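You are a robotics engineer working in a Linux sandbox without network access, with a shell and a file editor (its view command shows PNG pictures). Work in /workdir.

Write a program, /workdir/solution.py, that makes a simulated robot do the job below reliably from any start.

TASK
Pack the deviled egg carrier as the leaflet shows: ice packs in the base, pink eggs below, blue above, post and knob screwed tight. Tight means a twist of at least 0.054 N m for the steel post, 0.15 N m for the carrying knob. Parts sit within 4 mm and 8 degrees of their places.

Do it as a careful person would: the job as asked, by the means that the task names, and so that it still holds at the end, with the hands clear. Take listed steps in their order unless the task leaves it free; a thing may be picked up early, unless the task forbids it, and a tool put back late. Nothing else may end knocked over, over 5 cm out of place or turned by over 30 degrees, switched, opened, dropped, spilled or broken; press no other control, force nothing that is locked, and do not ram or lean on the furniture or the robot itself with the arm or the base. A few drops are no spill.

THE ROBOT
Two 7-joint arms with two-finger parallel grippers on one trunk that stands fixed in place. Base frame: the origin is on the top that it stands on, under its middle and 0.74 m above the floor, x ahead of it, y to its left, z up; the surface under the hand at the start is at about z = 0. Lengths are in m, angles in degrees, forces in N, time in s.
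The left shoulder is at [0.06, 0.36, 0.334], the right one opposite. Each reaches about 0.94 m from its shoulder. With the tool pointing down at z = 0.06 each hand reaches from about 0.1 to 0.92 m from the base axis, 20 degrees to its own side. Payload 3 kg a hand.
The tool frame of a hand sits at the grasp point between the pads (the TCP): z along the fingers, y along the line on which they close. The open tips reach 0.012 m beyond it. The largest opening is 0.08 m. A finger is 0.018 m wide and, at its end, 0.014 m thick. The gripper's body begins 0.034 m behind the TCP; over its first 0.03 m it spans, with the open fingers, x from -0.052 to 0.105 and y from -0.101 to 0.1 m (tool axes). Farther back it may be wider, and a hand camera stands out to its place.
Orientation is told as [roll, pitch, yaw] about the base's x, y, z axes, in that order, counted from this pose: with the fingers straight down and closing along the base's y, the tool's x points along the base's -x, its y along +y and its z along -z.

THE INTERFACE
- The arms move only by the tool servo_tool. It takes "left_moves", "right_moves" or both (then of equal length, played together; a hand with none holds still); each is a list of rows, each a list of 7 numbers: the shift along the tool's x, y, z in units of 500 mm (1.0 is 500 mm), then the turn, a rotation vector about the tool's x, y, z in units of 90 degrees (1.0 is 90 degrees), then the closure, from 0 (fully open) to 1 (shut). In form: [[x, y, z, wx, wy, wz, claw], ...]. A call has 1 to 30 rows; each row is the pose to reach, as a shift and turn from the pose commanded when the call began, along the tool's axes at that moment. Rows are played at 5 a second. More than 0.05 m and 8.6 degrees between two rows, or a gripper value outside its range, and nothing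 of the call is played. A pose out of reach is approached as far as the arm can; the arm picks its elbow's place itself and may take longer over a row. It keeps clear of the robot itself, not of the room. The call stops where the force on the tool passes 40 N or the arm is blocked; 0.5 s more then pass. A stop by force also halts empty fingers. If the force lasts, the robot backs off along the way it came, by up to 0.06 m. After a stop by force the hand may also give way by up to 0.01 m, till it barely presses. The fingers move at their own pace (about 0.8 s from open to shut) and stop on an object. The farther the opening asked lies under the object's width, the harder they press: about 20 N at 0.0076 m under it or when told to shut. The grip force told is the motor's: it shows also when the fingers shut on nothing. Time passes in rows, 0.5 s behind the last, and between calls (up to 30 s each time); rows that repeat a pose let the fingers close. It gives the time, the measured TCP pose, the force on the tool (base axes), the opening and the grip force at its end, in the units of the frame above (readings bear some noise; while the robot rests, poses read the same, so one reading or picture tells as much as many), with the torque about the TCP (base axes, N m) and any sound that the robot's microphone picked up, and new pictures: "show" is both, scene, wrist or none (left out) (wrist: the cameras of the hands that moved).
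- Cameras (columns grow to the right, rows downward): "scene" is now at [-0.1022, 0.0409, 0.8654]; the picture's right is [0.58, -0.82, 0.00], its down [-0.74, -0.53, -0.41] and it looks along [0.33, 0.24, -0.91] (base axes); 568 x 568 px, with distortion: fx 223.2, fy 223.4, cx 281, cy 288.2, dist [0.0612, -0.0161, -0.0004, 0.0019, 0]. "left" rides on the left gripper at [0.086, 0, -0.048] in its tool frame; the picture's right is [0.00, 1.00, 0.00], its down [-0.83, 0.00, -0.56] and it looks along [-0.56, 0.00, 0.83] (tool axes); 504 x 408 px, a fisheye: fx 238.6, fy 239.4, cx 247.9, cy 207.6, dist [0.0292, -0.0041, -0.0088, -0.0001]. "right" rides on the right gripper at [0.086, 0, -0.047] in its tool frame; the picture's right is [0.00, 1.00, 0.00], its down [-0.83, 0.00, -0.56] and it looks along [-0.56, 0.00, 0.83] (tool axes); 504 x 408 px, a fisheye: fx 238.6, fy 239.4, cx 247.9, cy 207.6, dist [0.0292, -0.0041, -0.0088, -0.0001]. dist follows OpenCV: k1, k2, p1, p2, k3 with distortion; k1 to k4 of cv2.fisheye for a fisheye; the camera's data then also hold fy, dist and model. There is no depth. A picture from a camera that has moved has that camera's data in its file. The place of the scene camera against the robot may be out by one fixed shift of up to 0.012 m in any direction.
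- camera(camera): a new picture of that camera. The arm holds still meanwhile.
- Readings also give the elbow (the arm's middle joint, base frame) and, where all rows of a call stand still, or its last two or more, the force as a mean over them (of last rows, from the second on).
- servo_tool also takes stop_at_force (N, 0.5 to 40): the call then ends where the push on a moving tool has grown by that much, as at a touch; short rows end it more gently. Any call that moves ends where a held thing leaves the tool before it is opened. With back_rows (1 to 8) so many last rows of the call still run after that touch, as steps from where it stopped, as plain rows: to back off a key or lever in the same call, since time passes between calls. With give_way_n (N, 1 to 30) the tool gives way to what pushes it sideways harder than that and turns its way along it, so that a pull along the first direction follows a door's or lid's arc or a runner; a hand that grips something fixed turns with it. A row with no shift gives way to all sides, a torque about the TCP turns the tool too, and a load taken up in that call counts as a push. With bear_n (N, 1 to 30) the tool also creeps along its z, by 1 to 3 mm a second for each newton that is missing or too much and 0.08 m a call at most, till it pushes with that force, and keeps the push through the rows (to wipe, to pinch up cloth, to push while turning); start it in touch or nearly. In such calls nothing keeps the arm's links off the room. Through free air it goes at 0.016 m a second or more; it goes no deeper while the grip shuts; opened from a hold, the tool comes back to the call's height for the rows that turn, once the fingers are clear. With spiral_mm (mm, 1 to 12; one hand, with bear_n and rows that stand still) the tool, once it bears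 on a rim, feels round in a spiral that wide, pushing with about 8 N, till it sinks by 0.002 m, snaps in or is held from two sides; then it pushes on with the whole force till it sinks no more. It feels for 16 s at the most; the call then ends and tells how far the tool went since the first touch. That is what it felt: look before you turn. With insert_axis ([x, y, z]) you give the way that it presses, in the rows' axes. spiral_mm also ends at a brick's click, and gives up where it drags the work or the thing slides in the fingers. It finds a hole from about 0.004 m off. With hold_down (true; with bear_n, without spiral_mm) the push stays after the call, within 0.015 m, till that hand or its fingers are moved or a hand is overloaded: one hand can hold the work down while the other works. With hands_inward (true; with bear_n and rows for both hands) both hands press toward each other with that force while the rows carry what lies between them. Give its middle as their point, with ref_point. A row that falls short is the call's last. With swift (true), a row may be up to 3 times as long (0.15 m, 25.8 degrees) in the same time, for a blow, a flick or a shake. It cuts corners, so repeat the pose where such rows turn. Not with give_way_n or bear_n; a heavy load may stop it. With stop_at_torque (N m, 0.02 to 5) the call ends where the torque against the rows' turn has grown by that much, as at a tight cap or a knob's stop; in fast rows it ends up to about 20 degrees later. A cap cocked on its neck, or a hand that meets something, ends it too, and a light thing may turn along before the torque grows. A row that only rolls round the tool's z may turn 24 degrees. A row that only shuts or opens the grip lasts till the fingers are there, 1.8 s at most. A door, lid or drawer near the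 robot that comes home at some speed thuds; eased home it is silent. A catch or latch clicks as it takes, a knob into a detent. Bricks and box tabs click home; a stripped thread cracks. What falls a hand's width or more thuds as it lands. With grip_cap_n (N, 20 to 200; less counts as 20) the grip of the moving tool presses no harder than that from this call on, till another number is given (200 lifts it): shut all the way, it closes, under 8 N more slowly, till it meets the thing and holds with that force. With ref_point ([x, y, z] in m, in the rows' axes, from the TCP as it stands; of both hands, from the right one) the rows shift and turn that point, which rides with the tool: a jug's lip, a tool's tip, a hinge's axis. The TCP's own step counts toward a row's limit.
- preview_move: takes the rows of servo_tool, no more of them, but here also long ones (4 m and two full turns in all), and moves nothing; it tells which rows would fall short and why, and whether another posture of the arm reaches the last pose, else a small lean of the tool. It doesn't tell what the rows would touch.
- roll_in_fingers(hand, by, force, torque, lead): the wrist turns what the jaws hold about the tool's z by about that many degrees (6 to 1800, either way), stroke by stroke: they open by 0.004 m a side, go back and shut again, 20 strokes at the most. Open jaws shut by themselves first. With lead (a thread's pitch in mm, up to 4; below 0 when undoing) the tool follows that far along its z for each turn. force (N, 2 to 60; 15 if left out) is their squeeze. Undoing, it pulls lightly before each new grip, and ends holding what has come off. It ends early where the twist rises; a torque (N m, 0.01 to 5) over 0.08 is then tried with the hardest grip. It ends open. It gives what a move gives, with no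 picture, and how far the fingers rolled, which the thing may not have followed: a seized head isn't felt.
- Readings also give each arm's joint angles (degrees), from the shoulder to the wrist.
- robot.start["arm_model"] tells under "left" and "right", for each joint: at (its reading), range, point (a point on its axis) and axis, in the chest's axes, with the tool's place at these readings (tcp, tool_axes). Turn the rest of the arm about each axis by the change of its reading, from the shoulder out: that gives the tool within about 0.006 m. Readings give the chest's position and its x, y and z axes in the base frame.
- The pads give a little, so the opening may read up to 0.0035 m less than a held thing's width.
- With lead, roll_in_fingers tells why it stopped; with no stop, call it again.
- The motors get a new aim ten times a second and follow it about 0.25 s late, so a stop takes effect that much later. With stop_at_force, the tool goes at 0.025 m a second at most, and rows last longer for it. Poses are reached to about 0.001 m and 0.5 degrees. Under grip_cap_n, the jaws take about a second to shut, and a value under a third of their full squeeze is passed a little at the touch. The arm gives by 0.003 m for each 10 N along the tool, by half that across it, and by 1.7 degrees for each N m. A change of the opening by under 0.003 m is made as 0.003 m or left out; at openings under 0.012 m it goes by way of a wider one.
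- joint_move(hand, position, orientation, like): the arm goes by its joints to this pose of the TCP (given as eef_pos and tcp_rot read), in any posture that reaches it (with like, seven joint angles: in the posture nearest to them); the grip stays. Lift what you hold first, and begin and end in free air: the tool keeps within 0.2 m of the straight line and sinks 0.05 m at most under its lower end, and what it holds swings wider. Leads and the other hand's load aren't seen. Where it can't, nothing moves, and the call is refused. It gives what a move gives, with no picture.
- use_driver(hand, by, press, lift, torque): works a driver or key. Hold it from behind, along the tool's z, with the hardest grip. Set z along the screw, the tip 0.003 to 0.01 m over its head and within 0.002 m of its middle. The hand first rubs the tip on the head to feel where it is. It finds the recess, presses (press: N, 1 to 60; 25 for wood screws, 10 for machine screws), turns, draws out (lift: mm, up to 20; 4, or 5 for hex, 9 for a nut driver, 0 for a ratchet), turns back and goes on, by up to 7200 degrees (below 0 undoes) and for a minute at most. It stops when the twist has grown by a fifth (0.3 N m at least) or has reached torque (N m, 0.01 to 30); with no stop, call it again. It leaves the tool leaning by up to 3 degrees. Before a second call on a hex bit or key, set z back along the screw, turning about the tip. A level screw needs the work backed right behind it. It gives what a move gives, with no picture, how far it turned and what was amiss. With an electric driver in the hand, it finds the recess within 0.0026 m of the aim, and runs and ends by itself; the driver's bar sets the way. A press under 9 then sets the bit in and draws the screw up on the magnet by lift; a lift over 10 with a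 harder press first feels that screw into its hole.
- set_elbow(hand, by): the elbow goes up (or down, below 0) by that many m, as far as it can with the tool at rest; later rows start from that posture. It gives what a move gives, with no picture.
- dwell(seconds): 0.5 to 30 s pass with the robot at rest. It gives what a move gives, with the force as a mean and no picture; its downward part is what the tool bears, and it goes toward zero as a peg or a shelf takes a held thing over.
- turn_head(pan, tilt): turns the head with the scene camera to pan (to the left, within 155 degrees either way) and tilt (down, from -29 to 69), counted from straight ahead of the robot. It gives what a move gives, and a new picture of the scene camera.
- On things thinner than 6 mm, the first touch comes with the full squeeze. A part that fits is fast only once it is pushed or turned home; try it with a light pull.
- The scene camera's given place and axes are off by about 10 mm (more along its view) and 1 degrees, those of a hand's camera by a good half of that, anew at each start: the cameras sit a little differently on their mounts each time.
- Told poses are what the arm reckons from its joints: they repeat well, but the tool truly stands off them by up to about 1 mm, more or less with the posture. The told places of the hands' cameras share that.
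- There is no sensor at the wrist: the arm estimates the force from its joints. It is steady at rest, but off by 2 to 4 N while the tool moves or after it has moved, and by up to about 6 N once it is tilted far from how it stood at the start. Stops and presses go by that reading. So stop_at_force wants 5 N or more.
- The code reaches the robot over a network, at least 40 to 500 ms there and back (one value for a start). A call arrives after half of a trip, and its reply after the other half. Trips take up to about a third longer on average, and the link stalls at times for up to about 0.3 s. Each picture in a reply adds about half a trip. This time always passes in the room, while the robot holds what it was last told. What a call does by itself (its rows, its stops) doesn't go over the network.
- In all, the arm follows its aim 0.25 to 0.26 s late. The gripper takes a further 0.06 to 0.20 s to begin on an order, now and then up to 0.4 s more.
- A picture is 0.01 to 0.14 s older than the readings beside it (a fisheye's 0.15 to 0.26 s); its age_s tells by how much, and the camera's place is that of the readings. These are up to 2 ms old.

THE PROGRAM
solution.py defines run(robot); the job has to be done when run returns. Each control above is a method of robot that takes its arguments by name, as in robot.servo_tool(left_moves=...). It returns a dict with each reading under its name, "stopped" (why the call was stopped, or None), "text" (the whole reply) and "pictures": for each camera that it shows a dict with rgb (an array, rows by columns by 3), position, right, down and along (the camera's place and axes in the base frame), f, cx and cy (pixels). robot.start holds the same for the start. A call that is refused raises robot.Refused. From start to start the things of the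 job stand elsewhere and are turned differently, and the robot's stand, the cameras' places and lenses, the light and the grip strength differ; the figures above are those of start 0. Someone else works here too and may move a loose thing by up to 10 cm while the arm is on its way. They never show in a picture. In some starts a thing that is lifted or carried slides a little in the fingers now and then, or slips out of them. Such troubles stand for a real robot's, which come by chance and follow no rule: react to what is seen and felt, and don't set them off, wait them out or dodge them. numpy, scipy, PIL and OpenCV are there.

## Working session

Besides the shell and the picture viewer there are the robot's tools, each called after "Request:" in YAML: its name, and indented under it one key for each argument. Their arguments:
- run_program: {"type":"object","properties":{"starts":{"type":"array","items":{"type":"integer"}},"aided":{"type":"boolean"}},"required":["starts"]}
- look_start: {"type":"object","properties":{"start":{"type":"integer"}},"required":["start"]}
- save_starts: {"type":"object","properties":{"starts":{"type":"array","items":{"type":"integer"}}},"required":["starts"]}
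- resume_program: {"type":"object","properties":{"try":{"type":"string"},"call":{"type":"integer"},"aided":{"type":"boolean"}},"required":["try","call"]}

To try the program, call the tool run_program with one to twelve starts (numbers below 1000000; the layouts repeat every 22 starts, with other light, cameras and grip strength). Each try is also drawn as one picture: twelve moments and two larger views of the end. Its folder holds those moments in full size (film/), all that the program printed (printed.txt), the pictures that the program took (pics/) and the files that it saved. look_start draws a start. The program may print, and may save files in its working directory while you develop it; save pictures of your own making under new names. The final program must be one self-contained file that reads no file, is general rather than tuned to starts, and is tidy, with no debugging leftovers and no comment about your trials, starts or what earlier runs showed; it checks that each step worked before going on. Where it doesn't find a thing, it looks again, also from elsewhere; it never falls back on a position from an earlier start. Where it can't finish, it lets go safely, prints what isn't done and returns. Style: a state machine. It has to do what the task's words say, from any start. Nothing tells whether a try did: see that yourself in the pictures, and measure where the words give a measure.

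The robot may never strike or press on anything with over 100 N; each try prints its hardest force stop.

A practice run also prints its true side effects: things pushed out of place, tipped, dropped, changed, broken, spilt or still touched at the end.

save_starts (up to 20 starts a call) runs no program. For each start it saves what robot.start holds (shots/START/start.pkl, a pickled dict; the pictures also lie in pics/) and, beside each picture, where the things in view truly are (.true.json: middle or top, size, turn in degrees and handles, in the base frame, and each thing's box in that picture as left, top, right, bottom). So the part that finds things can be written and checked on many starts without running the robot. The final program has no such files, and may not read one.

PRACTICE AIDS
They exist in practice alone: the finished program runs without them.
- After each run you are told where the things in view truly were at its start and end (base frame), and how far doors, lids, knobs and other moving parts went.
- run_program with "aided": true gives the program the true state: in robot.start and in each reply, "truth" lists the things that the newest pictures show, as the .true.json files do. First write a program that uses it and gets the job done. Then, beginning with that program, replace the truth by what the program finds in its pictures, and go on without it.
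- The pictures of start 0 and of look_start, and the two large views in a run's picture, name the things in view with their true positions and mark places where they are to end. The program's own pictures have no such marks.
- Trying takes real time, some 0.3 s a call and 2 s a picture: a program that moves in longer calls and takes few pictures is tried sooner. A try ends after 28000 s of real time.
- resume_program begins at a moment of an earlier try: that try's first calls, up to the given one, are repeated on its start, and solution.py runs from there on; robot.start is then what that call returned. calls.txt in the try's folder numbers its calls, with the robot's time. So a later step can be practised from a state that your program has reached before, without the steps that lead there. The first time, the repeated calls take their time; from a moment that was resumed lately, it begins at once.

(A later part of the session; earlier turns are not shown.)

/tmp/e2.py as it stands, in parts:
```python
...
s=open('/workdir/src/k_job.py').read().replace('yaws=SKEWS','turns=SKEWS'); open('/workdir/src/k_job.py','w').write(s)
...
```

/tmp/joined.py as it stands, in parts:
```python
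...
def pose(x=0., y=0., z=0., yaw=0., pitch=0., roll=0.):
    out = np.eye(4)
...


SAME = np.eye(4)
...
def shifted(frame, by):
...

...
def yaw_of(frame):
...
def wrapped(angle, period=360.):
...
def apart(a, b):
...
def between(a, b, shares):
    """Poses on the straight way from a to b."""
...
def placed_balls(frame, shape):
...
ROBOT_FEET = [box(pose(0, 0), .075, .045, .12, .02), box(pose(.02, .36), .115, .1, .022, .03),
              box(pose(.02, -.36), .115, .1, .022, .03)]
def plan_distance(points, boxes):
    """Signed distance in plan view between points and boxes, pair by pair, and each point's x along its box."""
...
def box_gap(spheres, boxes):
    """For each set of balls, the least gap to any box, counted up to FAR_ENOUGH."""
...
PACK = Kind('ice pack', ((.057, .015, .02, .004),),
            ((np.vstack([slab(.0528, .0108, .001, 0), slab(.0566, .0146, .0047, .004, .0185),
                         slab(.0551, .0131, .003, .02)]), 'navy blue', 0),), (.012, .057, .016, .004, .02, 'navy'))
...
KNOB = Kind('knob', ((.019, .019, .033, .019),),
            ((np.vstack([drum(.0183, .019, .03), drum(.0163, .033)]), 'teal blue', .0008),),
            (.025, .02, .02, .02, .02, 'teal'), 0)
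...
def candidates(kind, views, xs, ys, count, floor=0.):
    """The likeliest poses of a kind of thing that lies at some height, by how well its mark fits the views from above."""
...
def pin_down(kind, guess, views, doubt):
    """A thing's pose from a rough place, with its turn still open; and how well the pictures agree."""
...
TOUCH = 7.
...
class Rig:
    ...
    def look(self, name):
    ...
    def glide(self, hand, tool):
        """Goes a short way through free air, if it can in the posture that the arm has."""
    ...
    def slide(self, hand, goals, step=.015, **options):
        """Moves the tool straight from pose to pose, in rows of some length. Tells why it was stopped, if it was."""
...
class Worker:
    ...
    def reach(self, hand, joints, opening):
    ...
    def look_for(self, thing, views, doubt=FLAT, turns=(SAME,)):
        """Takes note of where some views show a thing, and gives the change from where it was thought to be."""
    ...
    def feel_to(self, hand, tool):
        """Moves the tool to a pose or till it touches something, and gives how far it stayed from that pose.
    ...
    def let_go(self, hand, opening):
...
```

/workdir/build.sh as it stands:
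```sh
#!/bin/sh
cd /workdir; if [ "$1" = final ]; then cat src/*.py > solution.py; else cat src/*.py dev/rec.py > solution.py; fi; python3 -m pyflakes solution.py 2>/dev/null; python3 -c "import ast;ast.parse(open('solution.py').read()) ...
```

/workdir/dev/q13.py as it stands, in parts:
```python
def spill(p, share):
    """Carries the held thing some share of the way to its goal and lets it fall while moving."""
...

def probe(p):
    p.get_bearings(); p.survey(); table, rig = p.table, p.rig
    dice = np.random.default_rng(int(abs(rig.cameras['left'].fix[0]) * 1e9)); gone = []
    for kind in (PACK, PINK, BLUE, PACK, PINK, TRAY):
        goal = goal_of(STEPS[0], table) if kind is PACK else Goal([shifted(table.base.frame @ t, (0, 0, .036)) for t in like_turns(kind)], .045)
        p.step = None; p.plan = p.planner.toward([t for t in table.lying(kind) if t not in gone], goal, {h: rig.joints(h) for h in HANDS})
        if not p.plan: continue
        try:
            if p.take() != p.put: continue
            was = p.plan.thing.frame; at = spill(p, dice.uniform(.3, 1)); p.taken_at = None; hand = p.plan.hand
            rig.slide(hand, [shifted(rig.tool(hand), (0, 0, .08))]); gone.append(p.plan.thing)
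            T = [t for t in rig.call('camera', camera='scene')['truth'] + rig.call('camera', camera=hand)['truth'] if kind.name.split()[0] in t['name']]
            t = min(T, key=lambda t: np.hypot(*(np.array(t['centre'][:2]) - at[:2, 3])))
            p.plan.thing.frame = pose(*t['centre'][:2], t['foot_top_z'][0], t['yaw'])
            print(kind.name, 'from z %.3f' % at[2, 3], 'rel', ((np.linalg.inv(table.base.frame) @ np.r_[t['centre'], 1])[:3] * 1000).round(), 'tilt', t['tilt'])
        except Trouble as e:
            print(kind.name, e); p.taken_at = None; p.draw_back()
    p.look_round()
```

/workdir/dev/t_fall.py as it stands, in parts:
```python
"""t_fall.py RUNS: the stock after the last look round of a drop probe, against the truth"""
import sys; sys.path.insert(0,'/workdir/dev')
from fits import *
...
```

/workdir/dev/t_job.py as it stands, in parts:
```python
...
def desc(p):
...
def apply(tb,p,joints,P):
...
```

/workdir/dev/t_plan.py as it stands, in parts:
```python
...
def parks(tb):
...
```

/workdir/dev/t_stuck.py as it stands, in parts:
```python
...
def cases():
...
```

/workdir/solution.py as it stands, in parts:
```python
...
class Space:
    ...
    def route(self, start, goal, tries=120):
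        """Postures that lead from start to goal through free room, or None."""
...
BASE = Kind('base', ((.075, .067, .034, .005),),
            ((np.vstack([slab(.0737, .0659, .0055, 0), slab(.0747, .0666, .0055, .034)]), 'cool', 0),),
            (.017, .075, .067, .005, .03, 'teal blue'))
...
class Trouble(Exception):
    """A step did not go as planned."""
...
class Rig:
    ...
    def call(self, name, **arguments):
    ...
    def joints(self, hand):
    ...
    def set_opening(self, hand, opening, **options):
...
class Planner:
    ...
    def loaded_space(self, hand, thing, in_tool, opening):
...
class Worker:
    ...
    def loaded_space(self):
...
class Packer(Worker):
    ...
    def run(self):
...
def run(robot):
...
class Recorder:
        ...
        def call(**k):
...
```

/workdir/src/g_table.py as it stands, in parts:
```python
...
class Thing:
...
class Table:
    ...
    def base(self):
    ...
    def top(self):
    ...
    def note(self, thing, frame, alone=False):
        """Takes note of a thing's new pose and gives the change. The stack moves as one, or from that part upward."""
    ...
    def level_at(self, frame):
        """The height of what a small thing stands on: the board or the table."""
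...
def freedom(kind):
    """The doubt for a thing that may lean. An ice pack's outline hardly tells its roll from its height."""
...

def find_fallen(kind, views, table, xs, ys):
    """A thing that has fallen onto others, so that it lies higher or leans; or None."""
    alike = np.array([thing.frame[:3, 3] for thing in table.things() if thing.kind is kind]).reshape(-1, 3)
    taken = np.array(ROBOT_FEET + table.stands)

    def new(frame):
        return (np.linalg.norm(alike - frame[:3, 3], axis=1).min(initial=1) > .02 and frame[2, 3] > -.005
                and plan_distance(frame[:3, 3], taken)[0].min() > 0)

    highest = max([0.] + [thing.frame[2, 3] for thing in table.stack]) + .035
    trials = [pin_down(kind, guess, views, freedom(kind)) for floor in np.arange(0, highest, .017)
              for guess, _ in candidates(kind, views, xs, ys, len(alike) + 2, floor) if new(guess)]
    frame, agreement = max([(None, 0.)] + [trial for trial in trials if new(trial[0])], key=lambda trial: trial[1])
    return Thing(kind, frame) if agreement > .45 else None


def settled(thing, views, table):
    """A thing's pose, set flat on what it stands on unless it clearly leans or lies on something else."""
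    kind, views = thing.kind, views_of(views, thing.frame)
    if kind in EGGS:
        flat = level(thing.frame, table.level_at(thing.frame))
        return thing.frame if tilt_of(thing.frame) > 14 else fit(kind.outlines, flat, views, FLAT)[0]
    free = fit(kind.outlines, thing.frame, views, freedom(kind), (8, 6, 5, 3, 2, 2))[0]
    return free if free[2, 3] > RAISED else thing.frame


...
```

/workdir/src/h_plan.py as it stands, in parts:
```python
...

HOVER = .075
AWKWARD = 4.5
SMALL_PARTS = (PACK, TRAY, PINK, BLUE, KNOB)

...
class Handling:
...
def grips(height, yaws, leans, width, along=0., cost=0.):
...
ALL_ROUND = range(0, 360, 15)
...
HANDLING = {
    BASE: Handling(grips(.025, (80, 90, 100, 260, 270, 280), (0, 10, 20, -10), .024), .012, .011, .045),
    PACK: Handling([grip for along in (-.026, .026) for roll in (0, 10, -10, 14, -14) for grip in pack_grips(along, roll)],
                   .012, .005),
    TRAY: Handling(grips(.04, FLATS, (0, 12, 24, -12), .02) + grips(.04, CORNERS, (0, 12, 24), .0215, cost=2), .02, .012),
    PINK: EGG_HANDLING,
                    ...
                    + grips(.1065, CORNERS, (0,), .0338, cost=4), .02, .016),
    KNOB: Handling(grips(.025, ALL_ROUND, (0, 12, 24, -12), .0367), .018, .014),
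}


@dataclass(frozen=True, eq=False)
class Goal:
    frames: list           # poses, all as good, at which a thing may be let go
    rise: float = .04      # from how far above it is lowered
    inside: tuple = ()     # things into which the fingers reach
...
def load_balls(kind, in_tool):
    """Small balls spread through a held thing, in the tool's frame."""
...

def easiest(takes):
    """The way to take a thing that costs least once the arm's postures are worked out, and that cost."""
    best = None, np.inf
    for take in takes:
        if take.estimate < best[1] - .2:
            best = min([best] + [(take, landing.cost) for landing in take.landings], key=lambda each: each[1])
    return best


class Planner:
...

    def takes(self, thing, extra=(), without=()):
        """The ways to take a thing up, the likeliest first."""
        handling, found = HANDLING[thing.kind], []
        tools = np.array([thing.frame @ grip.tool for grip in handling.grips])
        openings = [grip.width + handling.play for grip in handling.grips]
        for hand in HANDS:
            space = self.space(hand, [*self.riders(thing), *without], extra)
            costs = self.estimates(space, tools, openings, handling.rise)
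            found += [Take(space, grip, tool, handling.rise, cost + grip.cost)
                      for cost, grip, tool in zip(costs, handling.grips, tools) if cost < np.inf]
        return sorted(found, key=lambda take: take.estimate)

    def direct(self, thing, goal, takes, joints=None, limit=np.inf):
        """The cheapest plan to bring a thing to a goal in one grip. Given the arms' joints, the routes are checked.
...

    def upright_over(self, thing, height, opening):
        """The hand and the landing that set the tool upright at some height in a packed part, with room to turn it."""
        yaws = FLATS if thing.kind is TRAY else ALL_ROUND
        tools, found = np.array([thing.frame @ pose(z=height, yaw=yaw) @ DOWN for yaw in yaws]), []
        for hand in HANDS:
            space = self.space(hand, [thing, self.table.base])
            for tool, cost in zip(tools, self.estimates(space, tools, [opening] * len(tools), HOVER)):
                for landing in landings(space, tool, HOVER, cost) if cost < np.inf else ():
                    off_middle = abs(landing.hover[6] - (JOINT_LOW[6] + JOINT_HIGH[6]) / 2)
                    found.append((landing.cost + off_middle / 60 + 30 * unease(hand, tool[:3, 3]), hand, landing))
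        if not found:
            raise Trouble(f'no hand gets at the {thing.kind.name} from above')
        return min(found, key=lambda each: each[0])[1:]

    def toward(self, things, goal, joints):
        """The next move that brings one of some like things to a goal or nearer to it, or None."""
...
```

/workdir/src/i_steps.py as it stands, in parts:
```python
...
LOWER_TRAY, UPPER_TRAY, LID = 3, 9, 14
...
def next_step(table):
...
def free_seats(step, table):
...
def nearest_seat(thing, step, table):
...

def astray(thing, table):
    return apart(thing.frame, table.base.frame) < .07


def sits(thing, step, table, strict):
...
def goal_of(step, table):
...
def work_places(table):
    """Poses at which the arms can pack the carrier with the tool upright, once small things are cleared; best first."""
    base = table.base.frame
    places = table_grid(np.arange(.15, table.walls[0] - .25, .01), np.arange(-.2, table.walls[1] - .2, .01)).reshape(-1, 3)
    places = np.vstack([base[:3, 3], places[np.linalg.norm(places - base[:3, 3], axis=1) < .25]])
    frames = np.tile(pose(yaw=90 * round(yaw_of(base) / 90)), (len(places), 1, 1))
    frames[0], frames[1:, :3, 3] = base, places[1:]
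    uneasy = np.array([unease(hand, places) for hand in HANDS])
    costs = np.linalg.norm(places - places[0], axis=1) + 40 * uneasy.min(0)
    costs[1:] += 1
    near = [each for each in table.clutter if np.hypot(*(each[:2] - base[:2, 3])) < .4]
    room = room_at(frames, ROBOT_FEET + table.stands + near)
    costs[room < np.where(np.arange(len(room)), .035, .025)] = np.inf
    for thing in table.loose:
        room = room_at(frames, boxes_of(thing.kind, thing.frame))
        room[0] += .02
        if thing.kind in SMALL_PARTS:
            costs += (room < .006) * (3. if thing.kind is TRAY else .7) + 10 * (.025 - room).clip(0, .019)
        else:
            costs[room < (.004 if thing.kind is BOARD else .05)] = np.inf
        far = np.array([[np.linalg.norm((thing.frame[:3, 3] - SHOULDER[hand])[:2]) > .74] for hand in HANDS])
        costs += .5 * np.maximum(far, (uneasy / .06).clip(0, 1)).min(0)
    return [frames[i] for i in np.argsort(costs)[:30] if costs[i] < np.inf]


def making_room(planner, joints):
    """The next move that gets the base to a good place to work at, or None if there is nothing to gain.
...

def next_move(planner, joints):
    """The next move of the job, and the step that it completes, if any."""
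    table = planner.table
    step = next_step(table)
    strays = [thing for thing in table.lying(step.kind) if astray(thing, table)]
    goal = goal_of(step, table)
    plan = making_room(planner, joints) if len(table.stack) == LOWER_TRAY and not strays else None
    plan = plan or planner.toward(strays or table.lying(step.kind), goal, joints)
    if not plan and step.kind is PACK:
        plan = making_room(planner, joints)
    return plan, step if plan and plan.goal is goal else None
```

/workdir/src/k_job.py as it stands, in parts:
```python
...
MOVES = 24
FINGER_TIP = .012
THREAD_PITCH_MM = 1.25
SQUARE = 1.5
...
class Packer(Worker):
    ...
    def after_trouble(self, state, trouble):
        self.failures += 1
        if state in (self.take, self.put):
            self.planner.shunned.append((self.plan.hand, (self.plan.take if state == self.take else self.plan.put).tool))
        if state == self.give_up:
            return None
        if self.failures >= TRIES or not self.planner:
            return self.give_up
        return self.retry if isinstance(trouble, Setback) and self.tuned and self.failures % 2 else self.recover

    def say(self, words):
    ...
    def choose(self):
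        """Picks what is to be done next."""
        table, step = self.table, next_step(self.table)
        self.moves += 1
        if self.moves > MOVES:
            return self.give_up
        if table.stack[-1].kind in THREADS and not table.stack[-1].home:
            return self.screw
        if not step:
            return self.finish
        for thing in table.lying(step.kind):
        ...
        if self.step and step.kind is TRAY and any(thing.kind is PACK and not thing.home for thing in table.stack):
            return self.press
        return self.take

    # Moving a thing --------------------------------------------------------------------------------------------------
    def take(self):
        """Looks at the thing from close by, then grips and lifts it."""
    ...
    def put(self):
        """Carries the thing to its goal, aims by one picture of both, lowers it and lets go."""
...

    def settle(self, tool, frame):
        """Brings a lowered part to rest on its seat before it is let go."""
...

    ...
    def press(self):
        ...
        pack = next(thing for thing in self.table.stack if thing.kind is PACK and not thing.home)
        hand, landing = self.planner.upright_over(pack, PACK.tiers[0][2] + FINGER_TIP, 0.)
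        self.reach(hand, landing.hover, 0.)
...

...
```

View /workdir/v/a.png

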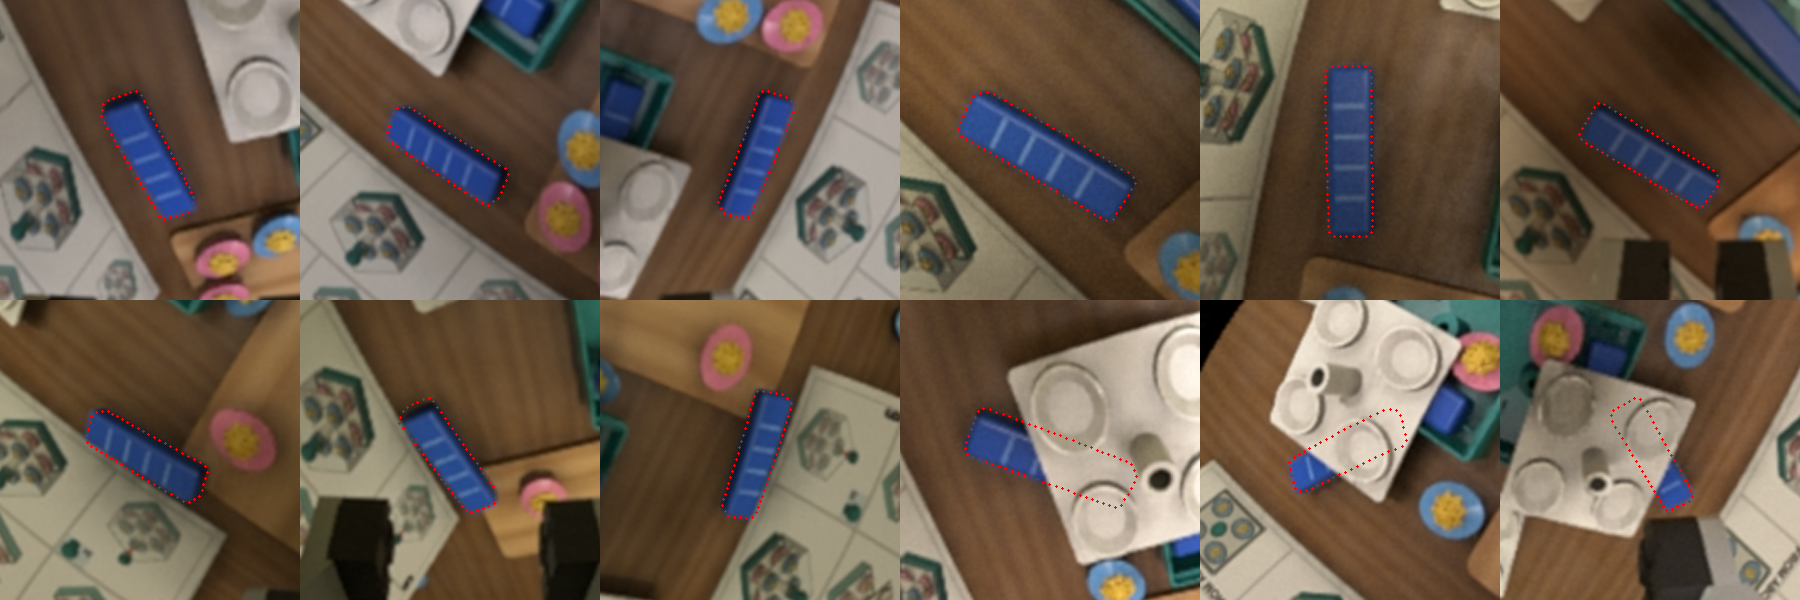

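```bash
cd /workdir && cat > dev/ed.py <<'E'
def sub(p,a,b):
    p='/workdir/src/'+p; s=open(p).read(); assert s.count(a)==1,(p,s.count(a),a); open(p,'w').write(s.replace(a,b))
def swap(p,start,end,new):
    p='/workdir/src/'+p; s=open(p).read(); a=s.index(start); b=s.index(end,a) if end else len(s); open(p,'w').write(s[:a]+new+s[b:])
E
python3 - <<'E'
import sys; sys.path.insert(0,'/workdir/dev')
from ed import *
swap('g_table.py','def find_fallen','def settled','''def find_fallen(kind, views, table, xs, ys):
    """A thing that has fallen onto others, so that it lies higher or leans; or None."""
    alike = [thing.frame for thing in table.things() if thing.kind is kind]
    taken, size = np.array(ROBOT_FEET + table.stands), np.multiply(kind.tiers[0][:3], (1, 1, .8))

    def new(frame):
        return (frame[2, 3] > -.005 and plan_distance(frame[:3, 3], taken)[0].min() > 0
                and not any((np.abs(np.linalg.inv(known) @ frame)[:3, 3] < size).all() for known in alike))

    highest = max([0.] + [thing.frame[2, 3] for thing in table.stack]) + .035
    trials = [pin_down(kind, guess, views, freedom(kind)) for floor in np.arange(0, highest, .017)
              for guess, _ in candidates(kind, views, xs, ys, len(alike) + 2, floor) if new(guess)]
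    frame, agreement = max([(None, 0.)] + [trial for trial in trials if new(trial[0])], key=lambda trial: trial[1])
    return Thing(kind, frame) if agreement > (.38 if kind is PACK else .45) else None


''')
sub('h_plan.py','''    KNOB: Handling(grips(.025, ALL_ROUND, (0, 12, 24, -12), .0367), .018, .014),
}
''','''    KNOB: Handling(grips(.025, ALL_ROUND, (0, 12, 24, -12), .0367), .018, .014),
}
# Shut fingers on an ice pack's top, best side by side along it; and the ways in which they may slide it.
ON_PACK = PACK.tiers[0][2] + FINGER_TIP
FINGERTIPS = Handling([grip for yaw in ALL_ROUND[::2]
                       for grip in grips(ON_PACK, [yaw], (0, 20, 35), 0., cost=np.cos(np.radians(yaw)) ** 2)], 0., 0.)
DRAGS = [(pose(yaw=yaw) @ (length, 0, 0, 0))[:3] for length in (.015, .03, .05) for yaw in ALL_ROUND[::2]]
''')
sub('h_plan.py','HOVER = .075\n','HOVER = .075\nFINGER_TIP = .012\n')
sub('k_job.py','FINGER_TIP = .012\n','')
sub('k_job.py','PACK.tiers[0][2] + FINGER_TIP','ON_PACK')
sub('h_plan.py','''    def takes(self, thing, extra=(), without=()):
        """The ways to take a thing up, the likeliest first."""
        handling, found = HANDLING[thing.kind], []
''','''    def takes(self, thing, extra=(), without=(), handling=None):
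        """The ways to take a thing up, the likeliest first."""
        handling, found = handling or HANDLING[thing.kind], []
''')
sub('h_plan.py','''    def upright_over(''','''    def roomier(self, pack):
        """Poses to which an ice pack can slide, and at which the fingers get round it; the best first."""
        lying, found = pack.frame, []
        shape, boxes = load_balls(PACK, SAME), np.array(ROBOT_FEET + self.table.boxes([pack]))
        for by in DRAGS:
            gaps = box_gap(placed_balls(between(lying, shifted(lying, by), (0, .3, .6, 1)), shape), boxes)
            if gaps.min() > min(gaps[0], .004) - .0005:
                pack.frame = shifted(lying, by)
                found.append((easiest(self.takes(pack))[1] + 30 * np.linalg.norm(by), pack.frame))
        pack.frame = lying
        return [frame for cost, frame in sorted(found, key=lambda each: each[0])[:4] if cost < np.inf]

    def dragging(self, pack, places, joints, inside=()):
        """The plan that slides an ice pack under the fingertips to the first of some poses that it can, or None."""
        tips = self.takes(pack, without=inside, handling=FINGERTIPS)
        return first_of(self.direct(pack, Goal([place], inside=inside), tips, joints) for place in places)

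    def upright_over(''')
sub('h_plan.py','''def easiest(takes):''','''def first_of(plans):
    return next((plan for plan in plans if plan), None)


def easiest(takes):''')
sub('i_steps.py','''def astray(thing, table):
    return apart(thing.frame, table.base.frame) < .07
''','''def astray(thing, table):
    """Whether a loose thing lies on the carrier or on another part."""
    return apart(thing.frame, table.base.frame) < .07 or thing.frame[2, 3] > table.level_at(thing.frame) + .008
''')
sub('i_steps.py','''        room[0] += .02
''','''        room[0] += .02 * (room[0] > -.008)
''')
swap('i_steps.py','def next_move',None,'''def moves_for(step, goal, planner, joints):
    """Plans that get a step on, or None for each kind that does not; the most wanted first."""
    table, things = planner.table, planner.table.lying(step.kind)
    strays = [thing for thing in things if astray(thing, table)]
    for pack in strays if step.kind is PACK else ():
        way = (nearest_seat(pack, step, table) - pack.frame)[:3, 3] * (1, 1, 0)
        if np.linalg.norm(way) < .03 and abs(wrapped(yaw_of(pack.frame) - yaw_of(table.base.frame), 180)) < 20:
            yield planner.dragging(pack, [shifted(pack.frame, way)], joints, [table.base])
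    if strays:
        yield planner.toward(strays, goal, joints)
    if len(table.stack) == LOWER_TRAY:
        yield making_room(planner, joints)
    yield planner.toward([thing for thing in things if thing not in strays], goal, joints)
    if step.kind is PACK:
        yield from (planner.dragging(pack, planner.roomier(pack), joints) for pack in things)
        yield making_room(planner, joints)


def next_move(planner, joints):
    """The next move of the job, and the step that it completes, if any."""
    step = next_step(planner.table)
    goal = goal_of(step, planner.table)
    plan = first_of(moves_for(step, goal, planner, joints))
    return plan, step if plan and plan.goal is goal else None
''')
sub('k_job.py','''            return self.press
        return self.take
''','''            return self.press
        return self.take if self.plan.grip.width else self.drag
''')
sub('k_job.py','''    def settle(self, tool, frame):''','''    def drag(self):
        """Slides an ice pack along under shut fingers that bear on its top."""
        rig, plan = self.rig, self.plan
        hand, pack = plan.hand, plan.thing
        self.reach(hand, plan.take.hover, 0.)
        tool = self.look_for(pack, [rig.look(hand)]) @ plan.take.tool
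        rig.glide(hand, tool @ pose(z=-.03))
        self.feel_to(hand, tool @ pose(z=.015))
        start = rig.tool(hand)
        end = shifted(start, (plan.put.tool - plan.take.tool)[:3, 3])
        rig.slide(hand, [start] * 3 + [end] * 2, step=.003, bear_n=TOUCH, insert_axis=(-start[2, :3]).tolist())
        self.table.note(pack, shifted(pack.frame, (rig.tool(hand) - tool)[:3, 3]))
        self.let_go(hand, 0.)
        self.look_for(pack, [rig.look(hand)])
        self.say('ice pack is slid along')
        return self.choose

    def settle(self, tool, frame):''')
sub('k_job.py','''        if state in (self.take, self.put):
            self.planner.shunned.append((self.plan.hand, (self.plan.take if state == self.take else self.plan.put).tool))
''','''        if state in (self.take, self.drag, self.put):
            landing = self.plan.put if state == self.put else self.plan.take
            self.planner.shunned.append((self.plan.hand, landing.tool))
''')
E
cat > /tmp/s.py <<'E'
import sys; sys.path.insert(0,'/workdir/dev')
from t_stuck import *
for k,(n,tb,th) in enumerate(cases()):
    if th.kind is not PACK or k%2!=int(sys.argv[1]): continue
    P=parks(tb); pl=Planner(tb,P); joints=dict(P); out=[]; t=time.time()
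    while len(tb.stack)<3 and len(out)<8:
        p,step=next_move(pl,joints)
        if p is None: out.append('STUCK'); break
        was=p.thing.frame; apply(tb,p,joints,P); out.append(('' if step else '*' if p.grip.width else '~%d'%(apart(was,p.thing.frame)*1000))+desc(p))
        if step: p.thing.frame=min(free_seats(step,tb),key=lambda F:apart(F,p.thing.frame)); tb.loose.remove(p.thing); tb.stack.append(p.thing)
    print(k,round(time.time()-t),' '.join(out),flush=True)
E
export OMP_NUM_THREADS=1 OPENBLAS_NUM_THREADS=1; python3 dev/t_fall.py 050_start{2,10,21} 2>&1 | grep -v "egg.*tilt"; (python3 /tmp/s.py 0 > /tmp/m0.txt 2>&1 & python3 /tmp/s.py 1 > /tmp/m1.txt 2>&1; wait); cat /tmp/m0.txt /tmp/m1.txt
```

```text
050_start2 12 ['ice pack'] 8.2
     ice pack [0.335, 0.44, 0.019] tilt 12 MISSING
     tray [0.345, 0.382, 0.055] tilt 0 [ -1.4   0.0  -1.3] yaw   0.5 tilt  0.1/ 0.0
050_start10 12 [] 10.0
     ice pack [0.307, 0.47, 0.035] tilt 90 [ -0.7  -1.8   0.1] yaw   4.2 tilt  9.8/90.0
     ice pack [0.489, 0.53, 0.017] tilt 7 [ -0.5  -1.8  -3.5] yaw   1.2 tilt  8.8/ 7.0
     tray [0.408, 0.301, 0.038] tilt 14 [  0.5   0.4  -0.6] yaw   0.3 tilt 14.2/14.0
050_start21 12 [] 5.8
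     ice pack [0.292, 0.095, 0.022] tilt 168 [ -0.8  -4.3  10.2] yaw   3.4 tilt  5.0/168.0
0 2 ~14L:pack(0.1) L:packf(2.6) L:pack/15(2.7)
2 3 *R:pack/10(1.6) R:pack(0.7) ~30L:pack(0.2) R:pack(0.9)
4 1 ~49L:pack(0.2) R:pack(0.9)
6 3 *L:pack/10(1.5) L:pack/15(2.3) ~29L:pack(0.1) L:packf(2.9)
8 1 ~30L:pack(0.1) L:packf(2.9)
10 7 ~14L:pack(0.3) L:pack/14(3.1) *L:pack/9(1.7) L:packf(3.0)
12 4 *L:pack/14(3.6) L:pack/14(2.4) ~29L:pack(0.2) R:pack/14(2.7)
14 5 ~30L:pack(0.2) L:pack/14(0.7) *L:pack/14(4.0) L:pack/14(1.2)
16 3 ~30L:pack(0.1) L:pack(0.9) *L:pack/14(3.8) L:pack/14(1.4)
18 1 ~49R:pack/19(3.7) R:pack(0.8)
22 2 *R:pack/9(1.6) R:pack(0.5) ~49L:pack/19(0.9) R:pack(1.0)
24 2 *L:pack/10(1.5) L:pack/14(1.6) ~15L:pack(0.1) L:packf(2.9)
26 3 *L:pack/10(1.5) L:pack/14(1.6) ~15L:pack(0.1) L:packf(3.0)
28 2 ~29L:pack(0.3) L:pack/14f(2.8)
32 5 ~50L:pack/35(3.0) *R:pack/10(1.9) R:pack/14(2.6)
34 1 ~49L:pack(0.1) R:pack/14(1.5)
36 1 ~50L:pack/19(1.9) L:pack/14f(3.7)
38 4 ~30L:pack(0.1) L:pack/14(3.3) *L:pack/10(2.0) L:pack/14f(2.7)
40 1 ~50L:pack(0.2) L:pack/14f(3.6)
44 2 ~14L:pack(0.2) R:pack(2.2) *R:pack/10(1.5) R:pack(0.7)
46 2 ~14L:pack(0.2) R:pack(0.6) *R:pack/10(1.5) R:pack(0.7)
48 3 *L:pack/9(1.8) R:pack(0.6) ~29L:pack(0.2) R:pack(0.5)
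50 2 *L:pack/9(1.8) R:pack(0.6) ~30L:pack(0.2) R:pack(0.5)
52 2 ~14L:pack(0.2) *R:pack/10(4.2) R:pack(0.6) R:pack(1.3)
54 2 *L:pack/10(3.0) R:pack(1.3) ~30L:pack(0.2) R:pack(0.7)
56 1 ~30R:pack/19(2.7) L:pack/14(2.8)
1 3 ~30L:pack(0.1) L:pack(2.6)
3 3 *R:pack/10(1.7) R:pack(0.6) ~29L:pack(0.3) R:pack(0.9)
7 3 *L:pack/10(1.5) L:pack/15(2.3) ~30L:pack(0.1) L:packf(2.9)
9 3 *L:pack/9(2.1) L:pack/14(2.2) ~30L:pack(0.1) R:pack/14(2.6)
11 4 *L:pack/14(3.6) L:pack/14(2.4) ~29L:pack(0.1) R:pack/14(2.2)
15 5 ~14L:pack(0.1) L:pack/14(0.8) *L:pack/10(1.9) L:pack/14(1.2)
21 2 *R:pack/9(1.6) R:pack(0.5) ~49L:pack(0.2) R:pack(0.5)
23 2 ~15L:pack(0.2) R:pack(0.6)
25 3 *L:pack/10(1.5) L:pack/14(1.6) ~30L:pack(0.1) L:pack/14f(2.8)
27 1 ~49L:pack(0.1) L:packf(2.9)
31 4 *L:pack/9(2.1) L:packf(2.4) ~30L:pack(0.1) L:pack/14(2.6)
33 2 ~15L:pack(0.1) R:pack(2.2) *L:pack/14(3.1) R:pack/14(2.4)
37 3 *L:pack/9(1.6) L:pack(1.0) ~14L:pack(0.3) L:pack/14(1.5)
39 4 *L:pack/10(2.0) L:pack/15(2.7) ~29L:pack(0.4) R:pack/14(2.8)
41 3 *L:base/20(1.7) STUCK
43 2 ~30L:pack(0.2) R:pack/14(0.5) *R:pack/10(1.7) R:pack(0.7)
45 2 ~30L:pack(0.2) R:pack/14(0.6) *R:pack/10(1.7) R:pack(0.7)
49 3 *L:pack/9(1.8) R:pack(0.6) ~29L:pack(0.2) R:pack(0.5)
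51 1 ~50L:pack/35(1.9) L:pack/14(1.5)
53 2 ~29L:pack(0.1) R:pack(0.5) *L:pack/10(3.0) R:pack(1.3)
55 1 ~49L:pack(0.2) R:pack(0.7)
57 1 ~49R:pack/35(4.2) R:pack/14(2.6)
```

```bash
cd /workdir && python3 - <<'E'
s=open('dev/q13.py').read()
s=s[:s.index('def probe')]+'''def probe(p):
    dice = np.random.default_rng(int(sum(p.rig.state['pictures']['left']['rgb'][100, :, 0].astype(int)))); put = p.put
    def put_():
        kind = p.plan.thing.kind
        if kind in FAULTS and (p.step or kind is BASE) and p.loaded_space().route(p.rig.joints(p.plan.hand), p.plan.put.raised):
            FAULTS.remove(kind); hand = p.plan.hand; at = spill(p, dice.uniform(.3, 1)); p.rig.set_opening(hand, 0.); p.taken_at = None
            T = [t for t in p.rig.call('camera', camera='scene').get('truth', []) + p.rig.call('camera', camera=hand).get('truth', []) if kind.name.split()[0] in t['name']]
            t = min(T, key=lambda t: np.hypot(*(np.array(t['centre'][:2]) - at[:2, 3]))) if T else None
            raise Trouble(f"DROP {kind.name} " + (f"{((np.linalg.inv(p.table.base.frame) @ np.r_[t['centre'], 1])[:3] * 1000).round()} tilt {t['tilt']}" if t else ''))
        return put()
    put_.__name__ = 'put'; p.put = put_
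    p.run()
'''
open('dev/q14.py','w').write(s)
E
./build.sh && cat dev/q14.py >> solution.py && echo "
FAULTS = [PACK, BASE, TRAY, PINK]; STOP_AT = 6" >> solution.py
```

```text
2369 solution.py
```

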